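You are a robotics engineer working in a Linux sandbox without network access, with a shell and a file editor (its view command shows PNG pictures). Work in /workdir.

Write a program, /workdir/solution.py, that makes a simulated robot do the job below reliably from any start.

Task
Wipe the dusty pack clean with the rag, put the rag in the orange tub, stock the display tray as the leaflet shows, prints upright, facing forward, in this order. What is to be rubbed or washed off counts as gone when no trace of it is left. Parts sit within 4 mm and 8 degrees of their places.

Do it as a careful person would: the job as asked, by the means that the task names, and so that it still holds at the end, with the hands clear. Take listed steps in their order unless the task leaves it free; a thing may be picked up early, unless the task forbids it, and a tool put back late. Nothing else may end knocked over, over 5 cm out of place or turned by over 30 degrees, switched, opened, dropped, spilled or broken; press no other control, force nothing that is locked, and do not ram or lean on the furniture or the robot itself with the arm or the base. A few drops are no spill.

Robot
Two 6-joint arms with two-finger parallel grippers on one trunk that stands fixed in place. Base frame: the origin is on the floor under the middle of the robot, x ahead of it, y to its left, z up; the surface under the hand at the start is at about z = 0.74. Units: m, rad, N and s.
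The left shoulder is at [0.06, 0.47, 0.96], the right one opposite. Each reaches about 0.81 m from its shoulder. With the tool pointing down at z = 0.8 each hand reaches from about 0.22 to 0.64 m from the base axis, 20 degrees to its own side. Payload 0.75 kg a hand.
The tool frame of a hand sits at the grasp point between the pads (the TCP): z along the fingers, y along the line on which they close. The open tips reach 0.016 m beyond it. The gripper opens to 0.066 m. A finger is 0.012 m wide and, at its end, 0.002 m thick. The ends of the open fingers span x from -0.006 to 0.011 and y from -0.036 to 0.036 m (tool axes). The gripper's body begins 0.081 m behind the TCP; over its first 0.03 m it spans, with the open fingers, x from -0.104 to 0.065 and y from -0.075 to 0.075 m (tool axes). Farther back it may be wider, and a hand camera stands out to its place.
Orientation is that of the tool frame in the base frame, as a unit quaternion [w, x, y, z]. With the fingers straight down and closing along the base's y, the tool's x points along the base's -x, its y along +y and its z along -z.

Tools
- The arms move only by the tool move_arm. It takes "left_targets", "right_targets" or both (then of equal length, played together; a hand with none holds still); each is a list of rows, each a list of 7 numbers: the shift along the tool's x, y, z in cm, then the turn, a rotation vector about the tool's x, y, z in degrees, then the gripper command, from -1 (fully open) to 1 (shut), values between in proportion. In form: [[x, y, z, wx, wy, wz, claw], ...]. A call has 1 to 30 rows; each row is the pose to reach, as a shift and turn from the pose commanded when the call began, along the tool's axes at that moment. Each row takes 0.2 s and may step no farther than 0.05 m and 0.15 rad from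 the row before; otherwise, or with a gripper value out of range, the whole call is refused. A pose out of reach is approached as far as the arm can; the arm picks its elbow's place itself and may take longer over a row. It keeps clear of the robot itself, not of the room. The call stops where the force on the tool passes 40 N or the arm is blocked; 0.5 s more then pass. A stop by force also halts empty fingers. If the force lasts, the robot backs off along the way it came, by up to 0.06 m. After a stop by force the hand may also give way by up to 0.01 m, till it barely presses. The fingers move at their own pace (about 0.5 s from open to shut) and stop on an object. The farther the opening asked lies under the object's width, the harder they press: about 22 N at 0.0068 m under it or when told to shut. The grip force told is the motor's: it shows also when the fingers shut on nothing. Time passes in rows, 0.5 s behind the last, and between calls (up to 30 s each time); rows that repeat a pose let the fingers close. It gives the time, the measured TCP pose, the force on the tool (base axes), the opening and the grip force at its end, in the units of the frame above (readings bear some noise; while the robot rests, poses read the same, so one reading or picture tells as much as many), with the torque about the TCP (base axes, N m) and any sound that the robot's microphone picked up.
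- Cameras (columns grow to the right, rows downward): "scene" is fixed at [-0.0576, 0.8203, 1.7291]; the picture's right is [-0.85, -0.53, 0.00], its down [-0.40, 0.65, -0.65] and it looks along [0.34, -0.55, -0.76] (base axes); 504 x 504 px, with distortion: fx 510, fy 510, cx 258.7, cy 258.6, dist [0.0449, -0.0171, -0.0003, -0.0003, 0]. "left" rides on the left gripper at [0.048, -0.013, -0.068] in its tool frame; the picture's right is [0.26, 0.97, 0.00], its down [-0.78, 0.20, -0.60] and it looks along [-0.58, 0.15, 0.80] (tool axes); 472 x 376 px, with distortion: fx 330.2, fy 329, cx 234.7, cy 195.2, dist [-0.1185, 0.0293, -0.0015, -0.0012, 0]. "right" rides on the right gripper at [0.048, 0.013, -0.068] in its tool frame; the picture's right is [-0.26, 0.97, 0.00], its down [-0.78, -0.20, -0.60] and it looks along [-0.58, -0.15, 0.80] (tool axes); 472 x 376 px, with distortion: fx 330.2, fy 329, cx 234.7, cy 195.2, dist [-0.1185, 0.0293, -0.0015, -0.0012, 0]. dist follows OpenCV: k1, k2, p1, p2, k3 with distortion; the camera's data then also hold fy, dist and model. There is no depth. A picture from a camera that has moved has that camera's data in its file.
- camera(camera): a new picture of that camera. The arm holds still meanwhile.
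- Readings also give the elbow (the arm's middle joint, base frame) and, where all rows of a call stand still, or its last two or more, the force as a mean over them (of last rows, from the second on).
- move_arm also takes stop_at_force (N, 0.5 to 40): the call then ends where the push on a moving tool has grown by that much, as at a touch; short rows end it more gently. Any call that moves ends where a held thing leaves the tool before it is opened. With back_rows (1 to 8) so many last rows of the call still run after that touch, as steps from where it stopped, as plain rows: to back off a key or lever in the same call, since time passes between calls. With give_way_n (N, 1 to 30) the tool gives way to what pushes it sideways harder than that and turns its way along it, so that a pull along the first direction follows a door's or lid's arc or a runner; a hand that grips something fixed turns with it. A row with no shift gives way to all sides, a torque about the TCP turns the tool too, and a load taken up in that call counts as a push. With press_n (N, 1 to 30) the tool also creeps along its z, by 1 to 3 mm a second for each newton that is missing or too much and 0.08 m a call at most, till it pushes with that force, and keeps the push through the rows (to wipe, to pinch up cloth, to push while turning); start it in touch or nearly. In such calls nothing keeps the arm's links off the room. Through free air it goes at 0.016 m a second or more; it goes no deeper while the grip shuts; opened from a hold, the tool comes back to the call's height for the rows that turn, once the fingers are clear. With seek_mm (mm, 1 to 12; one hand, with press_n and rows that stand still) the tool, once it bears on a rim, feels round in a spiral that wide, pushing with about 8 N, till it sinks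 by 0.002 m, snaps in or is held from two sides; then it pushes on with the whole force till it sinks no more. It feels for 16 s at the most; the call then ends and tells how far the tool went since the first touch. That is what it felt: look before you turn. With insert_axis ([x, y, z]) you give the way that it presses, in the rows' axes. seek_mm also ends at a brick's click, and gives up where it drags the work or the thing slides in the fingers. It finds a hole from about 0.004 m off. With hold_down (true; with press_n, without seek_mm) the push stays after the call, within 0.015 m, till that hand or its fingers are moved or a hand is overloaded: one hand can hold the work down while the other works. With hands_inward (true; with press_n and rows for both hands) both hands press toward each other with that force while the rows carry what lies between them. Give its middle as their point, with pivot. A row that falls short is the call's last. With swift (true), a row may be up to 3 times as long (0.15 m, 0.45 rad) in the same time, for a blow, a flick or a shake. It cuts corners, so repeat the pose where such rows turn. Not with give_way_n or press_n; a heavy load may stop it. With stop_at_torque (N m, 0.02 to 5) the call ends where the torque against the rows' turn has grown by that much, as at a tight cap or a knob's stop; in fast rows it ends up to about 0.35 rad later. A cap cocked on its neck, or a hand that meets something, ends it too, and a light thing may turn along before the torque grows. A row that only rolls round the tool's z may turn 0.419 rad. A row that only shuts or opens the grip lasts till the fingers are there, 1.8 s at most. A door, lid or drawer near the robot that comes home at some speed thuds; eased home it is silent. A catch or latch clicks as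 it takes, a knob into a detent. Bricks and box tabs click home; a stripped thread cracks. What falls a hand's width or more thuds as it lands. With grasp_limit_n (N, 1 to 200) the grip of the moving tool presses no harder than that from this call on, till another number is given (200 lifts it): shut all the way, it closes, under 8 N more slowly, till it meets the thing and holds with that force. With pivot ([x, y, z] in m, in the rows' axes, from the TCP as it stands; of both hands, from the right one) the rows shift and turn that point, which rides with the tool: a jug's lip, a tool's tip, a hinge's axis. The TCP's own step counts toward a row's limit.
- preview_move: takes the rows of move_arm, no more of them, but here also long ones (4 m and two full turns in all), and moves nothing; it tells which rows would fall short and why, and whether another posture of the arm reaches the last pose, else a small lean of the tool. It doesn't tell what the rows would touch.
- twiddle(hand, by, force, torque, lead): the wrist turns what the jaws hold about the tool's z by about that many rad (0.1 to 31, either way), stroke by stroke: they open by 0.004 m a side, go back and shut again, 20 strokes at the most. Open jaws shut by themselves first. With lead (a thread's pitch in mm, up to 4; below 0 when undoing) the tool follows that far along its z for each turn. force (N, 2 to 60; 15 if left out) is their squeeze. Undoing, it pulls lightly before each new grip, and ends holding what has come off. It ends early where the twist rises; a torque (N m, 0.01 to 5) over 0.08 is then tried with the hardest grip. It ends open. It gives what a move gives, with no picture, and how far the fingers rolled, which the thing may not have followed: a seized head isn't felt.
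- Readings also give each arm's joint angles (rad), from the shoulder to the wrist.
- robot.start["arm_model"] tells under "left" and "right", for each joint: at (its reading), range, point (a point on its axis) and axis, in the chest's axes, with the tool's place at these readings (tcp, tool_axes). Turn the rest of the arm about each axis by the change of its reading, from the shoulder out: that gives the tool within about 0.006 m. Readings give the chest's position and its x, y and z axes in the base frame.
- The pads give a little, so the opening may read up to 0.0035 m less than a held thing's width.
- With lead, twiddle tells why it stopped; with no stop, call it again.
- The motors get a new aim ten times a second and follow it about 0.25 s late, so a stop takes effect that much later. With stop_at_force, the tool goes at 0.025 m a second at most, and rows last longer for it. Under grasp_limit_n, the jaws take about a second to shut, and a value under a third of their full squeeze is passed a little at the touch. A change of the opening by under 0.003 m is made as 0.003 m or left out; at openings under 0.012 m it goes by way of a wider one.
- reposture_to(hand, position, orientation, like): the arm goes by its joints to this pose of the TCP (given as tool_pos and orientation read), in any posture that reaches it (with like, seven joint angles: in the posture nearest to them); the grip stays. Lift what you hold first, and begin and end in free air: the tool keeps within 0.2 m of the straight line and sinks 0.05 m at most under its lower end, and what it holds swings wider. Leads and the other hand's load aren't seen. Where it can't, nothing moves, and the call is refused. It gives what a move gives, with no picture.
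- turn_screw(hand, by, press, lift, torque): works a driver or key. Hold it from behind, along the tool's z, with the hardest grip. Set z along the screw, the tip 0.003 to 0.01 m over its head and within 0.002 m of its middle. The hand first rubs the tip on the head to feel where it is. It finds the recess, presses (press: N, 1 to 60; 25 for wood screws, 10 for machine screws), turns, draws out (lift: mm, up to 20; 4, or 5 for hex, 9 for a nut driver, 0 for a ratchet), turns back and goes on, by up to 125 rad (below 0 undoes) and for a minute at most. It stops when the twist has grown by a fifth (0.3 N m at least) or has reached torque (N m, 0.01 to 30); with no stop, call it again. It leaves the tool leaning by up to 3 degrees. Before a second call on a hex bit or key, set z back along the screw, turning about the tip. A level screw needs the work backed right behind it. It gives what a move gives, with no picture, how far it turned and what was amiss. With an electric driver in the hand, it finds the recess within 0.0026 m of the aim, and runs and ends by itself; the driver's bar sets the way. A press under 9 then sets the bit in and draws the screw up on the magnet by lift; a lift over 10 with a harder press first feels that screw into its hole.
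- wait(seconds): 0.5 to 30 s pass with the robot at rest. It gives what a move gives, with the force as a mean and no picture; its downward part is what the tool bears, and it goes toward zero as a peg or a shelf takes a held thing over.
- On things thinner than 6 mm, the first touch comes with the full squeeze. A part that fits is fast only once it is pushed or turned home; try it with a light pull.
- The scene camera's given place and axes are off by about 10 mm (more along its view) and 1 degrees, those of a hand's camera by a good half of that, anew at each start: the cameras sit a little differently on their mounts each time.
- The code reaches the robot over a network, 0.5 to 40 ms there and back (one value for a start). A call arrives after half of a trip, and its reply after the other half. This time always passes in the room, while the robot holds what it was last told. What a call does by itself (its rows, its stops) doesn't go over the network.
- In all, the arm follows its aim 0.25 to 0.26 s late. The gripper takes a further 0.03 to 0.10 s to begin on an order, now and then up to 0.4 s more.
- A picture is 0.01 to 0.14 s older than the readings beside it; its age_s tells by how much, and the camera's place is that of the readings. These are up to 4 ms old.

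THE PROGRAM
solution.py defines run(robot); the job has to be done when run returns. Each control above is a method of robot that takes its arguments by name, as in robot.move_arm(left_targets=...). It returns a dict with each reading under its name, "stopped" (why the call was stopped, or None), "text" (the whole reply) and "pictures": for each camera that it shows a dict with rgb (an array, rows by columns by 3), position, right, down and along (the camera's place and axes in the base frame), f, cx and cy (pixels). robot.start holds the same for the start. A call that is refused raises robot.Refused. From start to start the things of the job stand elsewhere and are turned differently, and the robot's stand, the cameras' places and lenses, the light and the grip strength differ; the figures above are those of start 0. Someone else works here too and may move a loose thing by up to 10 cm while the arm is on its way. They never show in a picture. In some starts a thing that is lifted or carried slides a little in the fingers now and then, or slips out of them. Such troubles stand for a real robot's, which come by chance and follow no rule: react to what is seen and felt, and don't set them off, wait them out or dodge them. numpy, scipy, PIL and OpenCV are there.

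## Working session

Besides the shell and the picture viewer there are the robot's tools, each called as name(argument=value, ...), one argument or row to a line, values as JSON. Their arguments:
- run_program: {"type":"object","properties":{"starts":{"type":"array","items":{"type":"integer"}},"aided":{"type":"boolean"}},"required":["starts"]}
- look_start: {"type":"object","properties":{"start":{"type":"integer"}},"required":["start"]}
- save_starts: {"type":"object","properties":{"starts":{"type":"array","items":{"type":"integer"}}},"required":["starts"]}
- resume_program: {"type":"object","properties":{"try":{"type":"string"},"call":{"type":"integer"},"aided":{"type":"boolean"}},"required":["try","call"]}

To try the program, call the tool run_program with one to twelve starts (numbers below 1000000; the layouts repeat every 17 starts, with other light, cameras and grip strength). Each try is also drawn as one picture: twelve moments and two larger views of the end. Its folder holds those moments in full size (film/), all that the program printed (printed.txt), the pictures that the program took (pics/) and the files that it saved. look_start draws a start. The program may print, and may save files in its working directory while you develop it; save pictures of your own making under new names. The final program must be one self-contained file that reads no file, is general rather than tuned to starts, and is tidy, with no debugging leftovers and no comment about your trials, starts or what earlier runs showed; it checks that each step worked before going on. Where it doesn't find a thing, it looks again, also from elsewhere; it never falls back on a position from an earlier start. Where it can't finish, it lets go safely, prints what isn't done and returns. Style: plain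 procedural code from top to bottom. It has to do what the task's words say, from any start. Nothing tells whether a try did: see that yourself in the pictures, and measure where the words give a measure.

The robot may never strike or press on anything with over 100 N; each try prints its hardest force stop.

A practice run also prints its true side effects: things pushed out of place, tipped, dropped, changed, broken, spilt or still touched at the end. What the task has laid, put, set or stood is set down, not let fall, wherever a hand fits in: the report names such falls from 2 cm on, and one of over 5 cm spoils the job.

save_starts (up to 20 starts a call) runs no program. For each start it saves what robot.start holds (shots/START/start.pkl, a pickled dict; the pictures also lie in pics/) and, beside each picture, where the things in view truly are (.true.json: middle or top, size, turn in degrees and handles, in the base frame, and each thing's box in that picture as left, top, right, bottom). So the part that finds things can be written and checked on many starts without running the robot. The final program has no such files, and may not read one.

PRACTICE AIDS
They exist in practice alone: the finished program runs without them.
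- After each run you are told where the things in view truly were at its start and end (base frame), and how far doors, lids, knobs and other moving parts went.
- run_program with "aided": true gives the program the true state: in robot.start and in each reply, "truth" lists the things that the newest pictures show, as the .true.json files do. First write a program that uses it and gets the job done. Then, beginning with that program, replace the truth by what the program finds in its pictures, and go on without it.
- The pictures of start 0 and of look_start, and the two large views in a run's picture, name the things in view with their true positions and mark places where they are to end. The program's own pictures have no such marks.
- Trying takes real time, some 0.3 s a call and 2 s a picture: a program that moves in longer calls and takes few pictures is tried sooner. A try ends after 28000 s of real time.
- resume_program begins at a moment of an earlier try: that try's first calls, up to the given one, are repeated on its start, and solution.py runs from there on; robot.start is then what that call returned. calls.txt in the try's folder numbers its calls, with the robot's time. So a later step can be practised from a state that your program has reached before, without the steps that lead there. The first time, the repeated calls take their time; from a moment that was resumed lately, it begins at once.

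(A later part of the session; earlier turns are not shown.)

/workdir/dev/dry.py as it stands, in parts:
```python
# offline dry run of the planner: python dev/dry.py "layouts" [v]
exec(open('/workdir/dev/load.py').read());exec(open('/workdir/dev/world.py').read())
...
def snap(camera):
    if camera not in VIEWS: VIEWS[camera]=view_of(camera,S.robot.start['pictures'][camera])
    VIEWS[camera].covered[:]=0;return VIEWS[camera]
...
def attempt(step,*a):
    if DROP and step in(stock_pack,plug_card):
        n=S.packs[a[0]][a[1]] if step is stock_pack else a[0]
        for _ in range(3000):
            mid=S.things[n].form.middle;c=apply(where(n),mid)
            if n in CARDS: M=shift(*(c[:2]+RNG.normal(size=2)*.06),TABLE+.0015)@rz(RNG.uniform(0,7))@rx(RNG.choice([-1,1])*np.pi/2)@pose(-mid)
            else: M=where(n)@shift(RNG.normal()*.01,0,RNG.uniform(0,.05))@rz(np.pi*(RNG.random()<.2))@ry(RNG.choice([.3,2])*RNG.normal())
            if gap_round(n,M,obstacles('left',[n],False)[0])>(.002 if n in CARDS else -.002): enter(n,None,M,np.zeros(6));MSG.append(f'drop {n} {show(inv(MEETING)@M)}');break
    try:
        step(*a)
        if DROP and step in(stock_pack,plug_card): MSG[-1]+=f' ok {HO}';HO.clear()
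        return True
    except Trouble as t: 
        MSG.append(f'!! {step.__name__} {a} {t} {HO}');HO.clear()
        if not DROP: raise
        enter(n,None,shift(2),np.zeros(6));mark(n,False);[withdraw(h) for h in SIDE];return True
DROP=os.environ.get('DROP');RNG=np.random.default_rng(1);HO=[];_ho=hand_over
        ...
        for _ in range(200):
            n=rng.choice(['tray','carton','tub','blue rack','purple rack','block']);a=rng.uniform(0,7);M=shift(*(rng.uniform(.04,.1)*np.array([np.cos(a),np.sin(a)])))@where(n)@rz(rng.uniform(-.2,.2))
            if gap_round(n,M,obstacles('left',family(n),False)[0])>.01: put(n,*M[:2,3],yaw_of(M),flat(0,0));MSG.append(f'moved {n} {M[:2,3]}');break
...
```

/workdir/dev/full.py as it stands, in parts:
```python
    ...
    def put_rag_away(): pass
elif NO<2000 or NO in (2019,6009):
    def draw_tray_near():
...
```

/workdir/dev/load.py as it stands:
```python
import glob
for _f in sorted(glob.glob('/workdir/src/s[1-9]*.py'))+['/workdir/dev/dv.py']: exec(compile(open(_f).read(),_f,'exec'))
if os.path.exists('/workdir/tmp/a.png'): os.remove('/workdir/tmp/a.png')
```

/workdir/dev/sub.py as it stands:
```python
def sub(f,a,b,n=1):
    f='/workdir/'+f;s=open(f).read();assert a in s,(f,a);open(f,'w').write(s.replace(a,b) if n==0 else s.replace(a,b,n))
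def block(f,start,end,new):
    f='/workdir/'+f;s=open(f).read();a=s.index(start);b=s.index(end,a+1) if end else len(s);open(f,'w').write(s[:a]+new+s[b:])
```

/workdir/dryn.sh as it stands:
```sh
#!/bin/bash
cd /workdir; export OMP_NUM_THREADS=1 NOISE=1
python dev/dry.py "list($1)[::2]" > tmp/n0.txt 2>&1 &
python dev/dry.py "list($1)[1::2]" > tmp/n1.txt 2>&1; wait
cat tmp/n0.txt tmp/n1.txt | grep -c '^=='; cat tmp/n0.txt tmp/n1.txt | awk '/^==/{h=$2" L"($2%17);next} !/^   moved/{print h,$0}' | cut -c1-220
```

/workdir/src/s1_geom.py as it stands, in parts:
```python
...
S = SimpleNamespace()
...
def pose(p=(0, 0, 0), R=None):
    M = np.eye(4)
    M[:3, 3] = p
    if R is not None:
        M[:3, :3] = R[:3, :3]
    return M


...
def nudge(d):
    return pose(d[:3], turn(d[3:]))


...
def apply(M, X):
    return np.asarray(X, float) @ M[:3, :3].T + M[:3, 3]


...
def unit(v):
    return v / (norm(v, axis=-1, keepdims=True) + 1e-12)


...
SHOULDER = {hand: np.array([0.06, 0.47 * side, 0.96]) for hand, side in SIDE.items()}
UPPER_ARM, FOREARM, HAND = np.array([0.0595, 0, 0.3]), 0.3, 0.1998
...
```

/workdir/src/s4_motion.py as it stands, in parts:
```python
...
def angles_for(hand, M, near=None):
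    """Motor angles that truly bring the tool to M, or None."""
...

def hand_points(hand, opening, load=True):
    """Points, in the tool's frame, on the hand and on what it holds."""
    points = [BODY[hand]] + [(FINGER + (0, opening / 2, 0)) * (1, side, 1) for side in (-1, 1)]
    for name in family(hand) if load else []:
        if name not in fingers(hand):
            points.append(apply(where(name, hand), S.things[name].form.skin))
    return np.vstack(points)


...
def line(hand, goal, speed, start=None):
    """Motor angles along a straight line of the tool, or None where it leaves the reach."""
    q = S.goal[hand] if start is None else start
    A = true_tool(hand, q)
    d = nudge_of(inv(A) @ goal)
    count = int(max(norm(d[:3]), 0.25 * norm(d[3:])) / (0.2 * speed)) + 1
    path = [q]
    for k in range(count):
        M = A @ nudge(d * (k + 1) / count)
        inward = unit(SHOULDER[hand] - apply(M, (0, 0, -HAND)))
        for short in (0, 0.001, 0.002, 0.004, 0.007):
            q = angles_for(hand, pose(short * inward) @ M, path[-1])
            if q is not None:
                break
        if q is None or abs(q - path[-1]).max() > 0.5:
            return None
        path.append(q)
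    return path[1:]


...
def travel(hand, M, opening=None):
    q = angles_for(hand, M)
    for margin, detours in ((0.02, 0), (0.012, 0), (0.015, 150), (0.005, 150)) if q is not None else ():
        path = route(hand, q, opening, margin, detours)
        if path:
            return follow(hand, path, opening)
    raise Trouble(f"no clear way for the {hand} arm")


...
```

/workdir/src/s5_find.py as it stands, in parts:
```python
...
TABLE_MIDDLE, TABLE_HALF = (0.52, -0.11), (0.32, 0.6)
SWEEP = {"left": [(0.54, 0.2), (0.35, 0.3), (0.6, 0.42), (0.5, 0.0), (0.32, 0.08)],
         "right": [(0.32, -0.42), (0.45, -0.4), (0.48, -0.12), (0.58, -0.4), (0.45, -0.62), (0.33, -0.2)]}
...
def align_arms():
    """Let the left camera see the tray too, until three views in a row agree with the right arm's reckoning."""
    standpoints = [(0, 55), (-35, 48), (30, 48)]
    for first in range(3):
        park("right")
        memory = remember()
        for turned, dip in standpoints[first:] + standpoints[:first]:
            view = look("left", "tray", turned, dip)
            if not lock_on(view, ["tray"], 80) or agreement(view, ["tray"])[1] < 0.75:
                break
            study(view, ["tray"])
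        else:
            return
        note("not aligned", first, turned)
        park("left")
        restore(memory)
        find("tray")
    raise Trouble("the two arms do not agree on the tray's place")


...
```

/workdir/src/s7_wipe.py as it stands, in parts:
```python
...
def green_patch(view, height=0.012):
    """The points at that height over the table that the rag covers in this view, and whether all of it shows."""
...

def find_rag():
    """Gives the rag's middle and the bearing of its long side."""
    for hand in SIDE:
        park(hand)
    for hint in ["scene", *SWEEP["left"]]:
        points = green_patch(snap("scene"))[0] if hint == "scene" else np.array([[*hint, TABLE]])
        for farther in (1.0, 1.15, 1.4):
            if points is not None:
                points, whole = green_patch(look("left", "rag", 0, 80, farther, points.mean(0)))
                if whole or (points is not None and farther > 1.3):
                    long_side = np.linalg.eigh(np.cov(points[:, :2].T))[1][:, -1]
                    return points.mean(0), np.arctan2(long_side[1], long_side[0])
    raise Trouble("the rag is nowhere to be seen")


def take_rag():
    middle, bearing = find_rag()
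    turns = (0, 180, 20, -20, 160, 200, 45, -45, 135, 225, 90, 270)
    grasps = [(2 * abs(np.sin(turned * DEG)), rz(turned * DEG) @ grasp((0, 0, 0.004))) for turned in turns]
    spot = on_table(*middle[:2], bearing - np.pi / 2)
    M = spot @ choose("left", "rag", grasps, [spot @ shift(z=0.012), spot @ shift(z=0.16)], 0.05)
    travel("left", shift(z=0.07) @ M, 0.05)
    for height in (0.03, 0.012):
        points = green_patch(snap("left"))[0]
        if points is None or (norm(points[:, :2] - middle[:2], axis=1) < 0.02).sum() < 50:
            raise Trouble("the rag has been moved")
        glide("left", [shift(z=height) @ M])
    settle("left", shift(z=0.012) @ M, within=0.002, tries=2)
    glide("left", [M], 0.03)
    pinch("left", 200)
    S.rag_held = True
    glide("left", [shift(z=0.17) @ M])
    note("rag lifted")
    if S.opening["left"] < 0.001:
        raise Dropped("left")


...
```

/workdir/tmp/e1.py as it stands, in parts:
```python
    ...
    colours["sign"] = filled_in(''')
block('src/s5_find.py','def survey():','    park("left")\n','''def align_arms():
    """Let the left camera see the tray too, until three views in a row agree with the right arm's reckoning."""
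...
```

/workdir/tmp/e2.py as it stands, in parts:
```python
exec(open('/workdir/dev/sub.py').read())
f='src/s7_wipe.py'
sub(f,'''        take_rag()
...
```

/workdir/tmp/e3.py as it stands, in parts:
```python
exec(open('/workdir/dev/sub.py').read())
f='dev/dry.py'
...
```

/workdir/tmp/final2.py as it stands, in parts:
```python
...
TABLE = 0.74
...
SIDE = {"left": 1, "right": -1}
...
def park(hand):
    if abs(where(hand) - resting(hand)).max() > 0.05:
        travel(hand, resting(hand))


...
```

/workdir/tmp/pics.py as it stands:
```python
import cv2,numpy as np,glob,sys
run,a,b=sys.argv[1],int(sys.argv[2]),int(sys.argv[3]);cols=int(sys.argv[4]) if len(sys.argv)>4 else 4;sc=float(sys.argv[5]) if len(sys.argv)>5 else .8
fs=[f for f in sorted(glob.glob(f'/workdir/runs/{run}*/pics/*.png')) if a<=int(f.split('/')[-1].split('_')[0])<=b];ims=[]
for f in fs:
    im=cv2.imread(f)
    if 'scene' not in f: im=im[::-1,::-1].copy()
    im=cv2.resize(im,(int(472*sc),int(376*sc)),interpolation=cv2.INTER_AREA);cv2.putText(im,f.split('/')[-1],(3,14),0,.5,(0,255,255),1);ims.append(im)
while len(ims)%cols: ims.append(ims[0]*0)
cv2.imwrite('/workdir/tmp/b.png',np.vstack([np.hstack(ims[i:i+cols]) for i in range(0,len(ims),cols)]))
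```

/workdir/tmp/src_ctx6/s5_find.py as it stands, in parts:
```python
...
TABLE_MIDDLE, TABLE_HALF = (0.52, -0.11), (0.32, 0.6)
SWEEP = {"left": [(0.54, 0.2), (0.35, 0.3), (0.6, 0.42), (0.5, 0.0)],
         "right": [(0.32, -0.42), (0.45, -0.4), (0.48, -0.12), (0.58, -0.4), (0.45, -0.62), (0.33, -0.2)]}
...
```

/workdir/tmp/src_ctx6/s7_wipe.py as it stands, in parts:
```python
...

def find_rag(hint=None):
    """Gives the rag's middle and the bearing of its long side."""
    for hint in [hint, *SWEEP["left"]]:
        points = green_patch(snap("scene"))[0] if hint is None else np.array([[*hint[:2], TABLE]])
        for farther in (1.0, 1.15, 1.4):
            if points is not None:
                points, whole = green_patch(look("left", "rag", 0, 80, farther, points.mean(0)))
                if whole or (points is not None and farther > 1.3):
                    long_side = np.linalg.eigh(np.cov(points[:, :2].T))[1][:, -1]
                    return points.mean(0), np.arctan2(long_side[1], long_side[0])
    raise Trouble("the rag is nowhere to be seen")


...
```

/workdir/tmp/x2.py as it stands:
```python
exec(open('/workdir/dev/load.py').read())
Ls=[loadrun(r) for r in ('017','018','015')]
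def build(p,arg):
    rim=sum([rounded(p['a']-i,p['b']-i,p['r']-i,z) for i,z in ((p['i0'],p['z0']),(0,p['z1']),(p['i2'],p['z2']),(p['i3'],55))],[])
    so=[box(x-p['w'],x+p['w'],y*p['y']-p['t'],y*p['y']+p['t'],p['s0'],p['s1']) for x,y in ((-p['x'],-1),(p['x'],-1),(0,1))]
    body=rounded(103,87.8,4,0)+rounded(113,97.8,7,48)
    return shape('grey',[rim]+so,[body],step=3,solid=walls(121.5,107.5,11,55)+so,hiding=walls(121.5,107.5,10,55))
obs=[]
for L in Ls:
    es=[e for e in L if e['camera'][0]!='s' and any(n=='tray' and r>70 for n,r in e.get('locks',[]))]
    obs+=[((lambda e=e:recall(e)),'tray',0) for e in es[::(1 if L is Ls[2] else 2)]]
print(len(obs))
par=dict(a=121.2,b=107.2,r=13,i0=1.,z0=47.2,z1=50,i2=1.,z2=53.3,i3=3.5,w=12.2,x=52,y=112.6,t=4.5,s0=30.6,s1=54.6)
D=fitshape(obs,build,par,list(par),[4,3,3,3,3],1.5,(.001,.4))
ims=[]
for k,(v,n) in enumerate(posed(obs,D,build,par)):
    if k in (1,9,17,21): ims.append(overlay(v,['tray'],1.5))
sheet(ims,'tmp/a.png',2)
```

```bash
cd /workdir; cat > tmp/e4.py <<'E'
exec(open('/workdir/dev/sub.py').read())
f='src/s7_wipe.py'
sub(f,'''def find_rag(hint=None):
    """Gives the rag's middle and the bearing of its long side."""
    for hint in [hint, *SWEEP["left"]]:
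        points = green_patch(snap("scene"))[0] if hint is None else np.array([[*hint[:2], TABLE]])
''','''def find_rag():
    """Gives the rag's middle and the bearing of its long side."""
    for hand in SIDE:
        park(hand)
    for hint in ["scene", *SWEEP["left"]]:
        points = green_patch(snap("scene"))[0] if hint == "scene" else np.array([[*hint, TABLE]])
''')
sub(f,'''        park("right")
        take_rag()
''','''        take_rag()
''')
sub('src/s5_find.py','(0.6, 0.42), (0.5, 0.0)]','(0.6, 0.42), (0.5, 0.0), (0.32, 0.08)]')
E
python3 tmp/e4.py; sed -n '1,188p' src/s7z_loose.py
```

```text
# ---------------------------------------------------------------- finding what has fallen

CELL = 0.004
CONVINCING = 5


def witness(view, name):
    """A view's camera, how far off the known things are in it, and how much each pixel speaks for the thing's colours.

    Colours that a known thing accounts for say little."""
    C, p = where(view.camera), view.picture
    uv = grid(np.arange(0, view.size[0], 3.0), np.arange(0, view.size[1], 3.0))
    lens = np.array([[p["f"], 0, p["cx"]], [0, p.get("fy", p["f"]), p["cy"]], [0, 0, 1]])
    rays = np.c_[cv2.undistortPoints(uv[:, None], lens, np.array(p.get("dist", np.zeros(5))))[:, 0], np.ones(len(uv))]
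    depth, known = np.full(len(uv), 9.0), {colour: np.zeros(len(uv), np.float32) for colour, *_ in S.paint[name]}
    for other in family_of_all():
        into = inv(where(other)) @ C
        eye, local = into[:3, 3], rays @ into[:3, :3].T
        reach = first_hits(S.things[other].form.hiding, eye, local)
        front = reach < depth
        depth[front] = reach[front]
        for colour, explained in known.items():
            alike = [points for its, side, points, _ in S.paint.get(other, ()) if its == colour and side * eye[1] > 0]
            explained[front] = (cdist(eye + reach[front, None] * local[front], np.vstack(alike)).min(1) < 0.013 if alike else
                                other == "leaflet" or (other, colour) == ("tray", "paper")
                                or ("rack" in other and colour != "pale"))

    def full(image):
        return cv2.resize(image.reshape(-(-view.size[1] // 3), -1), tuple(view.size), interpolation=cv2.INTER_NEAREST)

    evidence = {}
    for colour, explained in known.items():
        has = filled_in(view.colours[colour])
        evidence[colour] = has * (1 - 0.9 * cv2.dilate(full(explained), np.ones((9, 9)))) - 0.5 * (1 - has) * (1 - view.covered)
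    return view, inv(C), full(depth), evidence


def rate(paint, R, t, witnesses, blur):
    """How well the views bear out the paint at each of these turns and places."""
    score = np.zeros(len(t))
    for view, into, depth, evidence in witnesses:
        turned, moved = into[:3, :3] @ R, apply(into, t)
        facing = -(turned[:, :, 1] * unit(moved)).sum(1)
        for colour, side, points, weight in paint:
            shown = side * facing > 0
            X = np.float32(points @ turned[shown].transpose(0, 2, 1) + moved[shown, None])
            uv = pixels(view, X)
            u, v = np.clip(uv + 0.5, 0, view.size - 1).astype(int).transpose(2, 0, 1)
            seen = in_picture(view, uv) & (X[..., 2] < depth[v, u] + 0.008)
            tally = (cv2.GaussianBlur(evidence[colour], (0, 0), blur)[v, u] * seen).sum(1)
            score[shown] += weight * np.minimum(2 * abs(facing[shown]), (1 + abs(facing[shown])) / 2) * tally
    return score / len(witnesses)


def solid_cells(spot):
    """The first of the cells round a spot, and how deep each lies in the table or in a known thing."""
    steps = steps_to(0.24, CELL), steps_to(0.24, CELL), np.arange(-0.02, 0.16, CELL)
    X = np.stack(np.meshgrid(*steps, indexing="ij"), -1) + (*spot[:2], TABLE)
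    deep = np.maximum(TABLE - X[..., 2], 0)
    for other in family_of_all():
        form, local = S.things[other].form, apply(inv(where(other)), X)
        near = ((local > form.skin.min(0)) & (local < form.skin.max(0))).all(-1)
        for planes in form.solid:
            deep[near] = np.maximum(deep[near], -(local[near] @ planes[:, :3].T + planes[:, 3]).max(1))
    return X[0, 0, 0], deep


def seats_for(name):
    if name in CARDS:
        return [where("block") @ holder(name), socket(name)]
    lanes = (("carton", -0.05), ("carton", 0.05), ("purple rack", 0), ("blue rack", 0))
    return [where(rack) @ slot(k, x) for rack, x in lanes for k in range(4)]


def likeliest(name, witnesses, last, count=20000):
    """The score and the pose that fit the views best: many guesses, each bettered by ever smaller random steps.

    The guesses lie on the table, lean anyhow, stand as the thing last did, or sit askew in a slot."""
    form = S.things[name].form
    paint = [(colour, side, points - form.middle, weight) for colour, side, points, weight in S.paint[name]]
    body = np.vstack([points for _, side, points, _ in paint if side > 0])
    if name in CARDS:
        body = body[body[:, 2] + form.middle[2] > 0.021]
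    corner, deep = solid_cells(last[:3, 3])

    def turns(number, degrees):
        return Rotation.from_rotvec(RANDOM.normal(size=(number, 3)) * degrees * DEG).as_matrix()

    def value(R, t, size):
        cells = np.clip((body @ R.transpose(0, 2, 1) + t[:, None] - corner) / CELL + 0.5, 0, np.array(deep.shape) - 1)
        sunk = deep[tuple(cells.astype(int).T)].sum(0)
        return rate(paint, R, t, witnesses, 1 + 60 * form.radius * size) - 60 * (1.2 - size) * sunk

    seats = RANDOM.choice([seat for seat in seats_for(name) if norm((seat - last)[:2, 3]) < 0.15] + [last], count)
    sides = RANDOM.choice([rx(side * np.pi / 2)[:3, :3] for side in (-1, 1)], count)
    R = np.vstack([turns(count, (0, 0, 360)) @ turns(count, 8) @ sides, turns(count, 360),
                   last[:3, :3] @ turns(count, (15, 25, 15)),
                   seats[:, :3, :3] @ turns(count, (6, 0, 4)) @ turns(count, RANDOM.random((count, 1)) ** 2 * (0, 150, 0))])
    t = apply(last, form.middle) + RANDOM.normal(size=(4 * count, 3)) * np.repeat([0.08, 0.05, 0.02, 0], count)[:, None]
    t[:, 2] = TABLE + RANDOM.random(4 * count) * np.repeat([0.025, 0.13, 0.13, 0], count)
    inside = form.middle + RANDOM.normal(size=(count, 3)) * (0.02, 0.003, 0.015) * RANDOM.random((count, 1))
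    t[-count:] = seats[:, :3, 3] + (seats[:, :3, :3] @ inside[..., None])[..., 0]
    best = np.argsort(-value(R, t, 1).reshape(4, -1))[:, :300] + np.arange(4)[:, None] * count
    for size in np.geomspace(1, 0.05, 28):
        tries = 9000 // best.size
        R, t = (np.repeat(guesses[best.ravel()], tries, 0) for guesses in (R, t))
        step = size * RANDOM.random((len(t), 1)) * (np.arange(len(t)) % tries > 0)[:, None]
        R, t = R @ turns(len(t), 22 * step), t + RANDOM.normal(size=t.shape) * 0.018 * step
        score = value(R, t, size).reshape(-1, tries)
        best = (np.arange(len(score)) * tries + score.argmax(1))[np.argsort(-score.max(1))[:int(0.85 * len(score)) + 1]]
    return score.max(), pose(t[best[0]], R[best[0]]) @ pose(-form.middle)


def views_round(spot, normal, distance, used):
    """Pictures of a spot by the empty hands: square on to that normal, but each from a new direction."""
    options = [(hand, slant(np.arctan2(*(spot - SHOULDER[hand])[1::-1]) + turned * DEG, dip))
               for hand in SIDE if not held(hand) for turned in (0, -35, 35) for dip in (32, 50, 72)]

    def merit(option):
        hand, direction = option
        again = sum(ramp(direction @ earlier, 0.8, 1) for earlier in used)
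        return abs(direction @ normal) - again - norm(spot - SHOULDER[hand])

    while options:
        options.sort(key=merit)
        hand, direction = options.pop()
        if not held(OTHER[hand]):
            park(OTHER[hand])
        if aim_camera(hand, spot, distance, direction):
            used.append(direction)
            view = snap(hand)
            if "tray" not in study(view):
                count, share = agreement(view, ["tray"])
                if count > 100 and share < 0.4:
                    relock(view, "tray", 0.04, 12)
            yield view


def locate(name):
    """Find a pack or a card that has fallen, and measure how it lies from two sides."""
    last, middle, witnesses, used = where(name), S.things[name].form.middle, [], []
    spot = np.r_[apply(last, middle)[:2], TABLE + 0.06 * (name in PACKS)]
    for light in ("carton", "tray", "block"):
        loosen(light, flat(0.002, 1))
    for aside in ((0, 0), (0, 0), (-0.08, 0.12), (-0.08, -0.12), (0.1, 0)):
        S.floor = TABLE + 0.15
        try:
            views = views_round(spot + (*aside, 0), last[:3, 1] / 3, 0.3, used)
            witnesses += [witness(view, name) for _, view in zip(range(3), views)]
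        finally:
            S.floor = TABLE
        score, M = likeliest(name, witnesses, shift(*aside) @ last) if witnesses else (0, last)
        note("likeliest", name, f"{score:.1f}", show(M))
        if score > CONVINCING:
            if name in PACKS and np.trace(inv(last) @ M @ ry(np.pi)) > np.trace(inv(last) @ M):
                M = M @ UPSIDE_DOWN
            enter(name, None, M, np.zeros(6))
            for seat in seats_for(name):
                if name in CARDS and sits(name, seat, 0.005, 10):
                    return enter(name, None, seat, spread_of(0.001, 2))
            loosen_about(name, middle, 0.004, 4)
            fits = 0
            for _, view in zip(range(4), views_round(apply(M, middle), M[:3, 1], 0.24, [])):
                fits += refit(view, name, middle, 20)
                mark(name, False)
                witnesses.append(witness(view, name))
                mark(name, True)
                if fits == 2:
                    note("located", name, show(where(name)))
                    if name in PACKS and norm(turn_of(inv(last) @ where(name))) > 60 * DEG:
                        S.tumbled.add(name)
                    return
            mark(name, False)
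    enter(name, None, last, np.zeros(6))
    mark(name, False)
    raise Trouble(f"the {name} is nowhere to be seen")


# ---------------------------------------------------------------- picking it up, and passing things between the hands

UPSIDE_DOWN = shift(0.0051) @ ry(np.pi)
CLEAR_OF_FINS = shift(z=0.06)
CLEAR_OF_PACKS = shift(z=0.068) @ rx(20 * DEG) @ shift(z=0.062)
MEETING = shift(0.36, 0, 0.975) @ rz(-np.pi / 2)
PACK_FORCE, PACK_GAP = 7, 0.026
```

```bash
cd /workdir; ls runs/037_start7004 runs/037_start7004/film | tr '\n' ' '; sleep 500; cat tmp/n0.txt tmp/n1.txt | grep -c '^=='; cat tmp/n0.txt tmp/n1.txt | awk '/^==/{h=$2" L"($2%17);next} !/^   moved/{print h,$0}' | cut -c1-220; cat dev/x2.py
```

```text
runs/037_start7004: calls.txt film film.png pics printed.txt solution.py  runs/037_start7004/film: 00_0s.png 01_25s.png 02_71s.png 03_99s.png 04_161s.png 05_234s.png 06_376s.png 07_520s.png 08_642s.png 09_756s.png 10_933s.png 11_1080s.png 85
1095 L7    !! stock_pack ('blue', 1) the left arm cannot reach that far ['r', 'r', 'r', 'r', 'r', 'r', 'r', 'r', 'r', 'r', 'r', 'r', 'r', 'r', 'r', 'r', 'r', 'r', 'r', 'r', 'r', 'r', 'r', 'r', 'r', 'r', 'r', 'r', 'r', 'r
1095 L7    CRASH Trouble('the left arm cannot reach that far')[('run', 113), ('attempt', 79), ('stock_pack', 187), ('pick_pack', 143), ('glide', 181)]

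# dev experiment: open the fingers early in some lifts, and let the program recover
import random
random.seed(NO)
LEFT=[None];DONE=set()
_seize=seize
def seize(name,hand,G,deg):
    first=S.things[name].parent not in SIDE and name not in DONE
    _seize(name,hand,G,deg)
    if first and random.random()<(.5 if name in PACKS else .9 if name in CARDS else .4): LEFT[0]=random.randint(4,10);DONE.add(name)
_follow=follow
def follow(hand,path,opening=None):
    if LEFT[0] is not None and held(hand):
        n=min(LEFT[0],len(path));LEFT[0]=None
        _follow(hand,path[:n],opening);note('release',held(hand)[0],n)
        try: set_grip(hand,S.wide[hand])
        except Trouble: pass
        raise Dropped(hand)
    _follow(hand,path,opening)
```

```bash
cd /workdir; sleep 570; cat tmp/n0.txt tmp/n1.txt | grep -c '^=='
```

```text
131
```

```bash
cd /workdir; sleep 570; cat tmp/n0.txt tmp/n1.txt | grep -c '^=='; cat tmp/n0.txt tmp/n1.txt | awk '/^==/{h=$2" L"($2%17);next} !/^   moved/{print h,$0}' | cut -c1-150; grep -h '^==' tmp/n0.txt tmp/n1.txt | sed 's/.*worst \[(//' | awk -F, '$1<-3' | cut -c1-110 | sort -n | head -20
```

```text
170
1095 L7    !! stock_pack ('blue', 1) the left arm cannot reach that far ['r', 'r', 'r', 'r', 'r', 'r', 'r', 'r', 'r', 'r', 'r', 'r', 'r', 'r', 'r', 'r
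1095 L7    CRASH Trouble('the left arm cannot reach that far')[('run', 113), ('attempt', 79), ('stock_pack', 187), ('pick_pack', 143), ('glide', 181)]
1193 L3    !! stock_pack ('purple', 3) the left arm cannot reach that far ['r', 'r', 'r', 'r', 'r', 'r', 'r', 'r', 'r', 'r', 'r', 'r', 'r', 'r', 'r', 
1193 L3    CRASH Trouble('the left arm cannot reach that far')[('run', 113), ('attempt', 79), ('stock_pack', 187), ('pick_pack', 143), ('glide', 181)]
1184 L11       travel: goal out of reach [522.7  55.3 871.9 -72.4 133.3  14.8]
1184 L11    !! set_rack ('purple',) no clear way for the right arm ['r', 'r', 'r', 'r', 'r', 'r', 'r', 'r', 'r', 'r', 'r', 'r', 'r', 'r', 'r', 'r', 'r
1184 L11    CRASH Trouble('no clear way for the right arm')[('run', 113), ('attempt', 79), ('set_rack', 80), ('travel', 61), ('travel', 237)]
-9, 'l', "slide<bring_within_reach<[('pack 0', -9)]"), (-1, 'l', "close_on<pick_pack<[('pack 1', -1)]"), (0, '
-9, 'l', "slide<bring_within_reach<[('pack 0', -9)]"), (-1, 'l', "close_on<pick_pack<[('pack 3', -1)]"), (4, '
-9, 'l', "slide<bring_within_reach<[('pack 0', -9)]"), (-8, 'l', "slide<put_back<[('pack 0', -8)]"), (-1, 'l',
-9, 'l', "slide<bring_within_reach<[('pack 0', -9)]"), (-8, 'l', "slide<put_back<[('pack 0', -8)]"), (-1, 'l',
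-9, 'l', "slide<bring_within_reach<[('pack 0', -9)]"), (-8, 'l', "slide<put_back<[('pack 0', -8)]"), (-2, 'l',
-9, 'l', "slide<bring_within_reach<[('pack 0', -9)]"), (-8, 'l', "slide<put_back<[('pack 0', -8)]"), (-8, 'r',
-9, 'l', "slide<bring_within_reach<[('pack 0', -9)]"), (-8, 'l', "slide<put_back<[('pack 0', -8)]"), (3, 'r', 
-9, 'l', "slide<bring_within_reach<[('pack 0', -9)]"), (-8, 'r', "slide<put_back<[('pack 0', -8)]"), (-2, 'l',
-9, 'l', "slide<bring_within_reach<[('pack 0', -9)]"), (-9, 'l', "slide<put_back<[('pack 0', -9)]"), (-1, 'l',
-9, 'l', "slide<bring_within_reach<[('pack 0', -9)]"), (-9, 'l', "slide<put_back<[('pack 0', -9)]"), (-1, 'r',
-9, 'l', "slide<bring_within_reach<[('pack 0', -9)]"), (-9, 'l', "slide<put_back<[('pack 0', -9)]"), (-2, 'l',
-9, 'l', "slide<bring_within_reach<[('pack 0', -9)]"), (-9, 'l', "slide<put_back<[('pack 0', -9)]"), (-8, 'r',
-9, 'l', "slide<bring_within_reach<[('pack 0', -9)]"), (-9, 'l', "slide<put_back<[('pack 0', -9)]"), (-8, 'r',
-9, 'l', "slide<bring_within_reach<[('pack 0', -9)]"), (-9, 'l', "slide<put_back<[('pack 0', -9)]"), (-9, 'r',
-9, 'l', "slide<bring_within_reach<[('pack 0', -9)]"), (-9, 'l', "slide<put_back<[('pack 0', -9)]"), (-9, 'r',
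-9, 'l', "slide<bring_within_reach<[('pack 0', -9)]"), (-9, 'l', "slide<put_back<[('pack 0', -9)]"), (1, 'l', 
-9, 'l', "slide<bring_within_reach<[('pack 0', -9)]"), (-9, 'l', "slide<put_back<[('pack 0', -9)]"), (2, 'r', 
-9, 'l', "slide<bring_within_reach<[('pack 0', -9)]"), (-9, 'l', "slide<put_back<[('pack 0', -9)]"), (3, 'r', 
-9, 'l', "slide<bring_within_reach<[('pack 0', -9)]"), (-9, 'l', "slide<put_back<[('pack 0', -9)]"), (4, 'l', 
-9, 'l', "slide<bring_within_reach<[('pack 0', -9)]"), (-9, 'r', "slide<put_back<[('pack 0', -9), ('pack 3', -
```

```bash
cd /workdir; cat > tmp/e5.py <<'E'
exec(open('/workdir/dev/sub.py').read())
f='src/s4_motion.py'
sub(f,'''def hand_points(hand''','''def nearest_angles(hand, M, near=None):
    """As angles_for, but a pose just beyond the reach is drawn in toward the shoulder."""
    inward = unit(SHOULDER[hand] - apply(M, (0, 0, -HAND)))
    for short in (0, 0.001, 0.002, 0.004, 0.007, 0.011):
        q = angles_for(hand, pose(short * inward) @ M, near)
        if q is not None:
            return q
    return None


def hand_points(hand''')
sub(f,'''        M = A @ nudge(d * (k + 1) / count)
        inward = unit(SHOULDER[hand] - apply(M, (0, 0, -HAND)))
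        for short in (0, 0.001, 0.002, 0.004, 0.007):
            q = angles_for(hand, pose(short * inward) @ M, path[-1])
            if q is not None:
                break
''','''        q = nearest_angles(hand, A @ nudge(d * (k + 1) / count), path[-1])
''')
sub(f,'''    q = angles_for(hand, M)
    for margin''','''    q = nearest_angles(hand, M)
    for margin''')
sub('dev/dry.py',"MSG.append(f'!! {step.__name__} {a} {t} {HO}')","MSG.append(f'!! {step.__name__} {a} {t} {HO if DROP else S.goal}')")
E
python3 tmp/e5.py; ./dryn.sh "[1095,1193,1184]"; sed -n '/^def pack_way/,/^def pick_up/p' src/s7z_loose.py; grep -n "LOWEST\|HIGHEST\|^HAND\|^SHOULDER" src/s1_geom.py
```

```text
3
1095 L7    !! stock_pack ('blue', 1) the left arm cannot reach that far {'left': array([ 0.23,  1.03,  0.81,  0.83,  0.95, -0.92]), 'right': array([0.7 , 1.07, 0.72, 1.51, 0.39, 0.64])}
1095 L7    CRASH Trouble('the left arm cannot reach that far')[('run', 113), ('attempt', 79), ('stock_pack', 187), ('pick_pack', 143), ('glide', 186)]
def pack_way(M):
    return [M, M @ CLEAR_OF_FINS, M @ CLEAR_OF_PACKS]


def upright(name):
    """The pose that a standing pack or card would have in the same plane, with its top up and its front to the robot."""
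    M = where(name)
    normal = M[:3, 1] * np.sign(M[0, 1])
    up = unit((0, 0, 1) - normal * normal[2])
    return pose(apply(M, S.things[name].form.middle), np.c_[np.cross(normal, up), normal, up])


def way_out(name):
    """A fallen thing that stands goes up in its own plane; one that lies goes up and toward the table's middle."""
    M = where(name)
    if abs(M[2, 1]) > 0.7:
        inward = np.clip(0.36 - apply(M, S.things[name].form.middle)[0], -0.03, 0.05)
        return [M, shift(z=0.03) @ M, shift(inward, 0, 0.07) @ M, shift(inward, 0, 0.12) @ M]
    return [step @ inv(upright(name)) @ M for step in pack_way(upright(name))]


def holds_well(name, hand, G):
    width = thickness(name, G)
    return max(0.6 * width - 0.001, width - 0.007) < S.opening[hand] < min(1.25 * width + 0.001, width + 0.005)


def force_for(name, G):
    return PACK_FORCE if name in PACKS else 200 if thickness(name, G) < 0.006 else 16


def pick_up(name):
138:SHOULDER = {hand: np.array([0.06, 0.47 * side, 0.96]) for hand, side in SIDE.items()}
140:LOWEST = np.array([-3.05, -1.81, 0.035, -3.05, -1.83, -3.05])
141:HIGHEST = np.array([3.05, 1.22, 3.1, 3.05, 2.19, 3.05])
```

```bash
cd /workdir; sed -i "s/n=rng.choice(\['tray','carton','tub','blue rack','purple rack','block'\])/n=rng.choice(['blue rack','purple rack'] if NOISE else ['tray','carton','tub','blue rack','purple rack','block'])/" dev/dry.py; sed -i 's/elif NO<2000 or NO in (2019,6009):/elif NO<2000:/' dev/full.py; ./mk.sh dev/dv.py dev/hook.py dev/full.py; (./dryn.sh "range(102,102+136)" > tmp/big2.txt 2>&1 &)
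```

```text
(no output)
```

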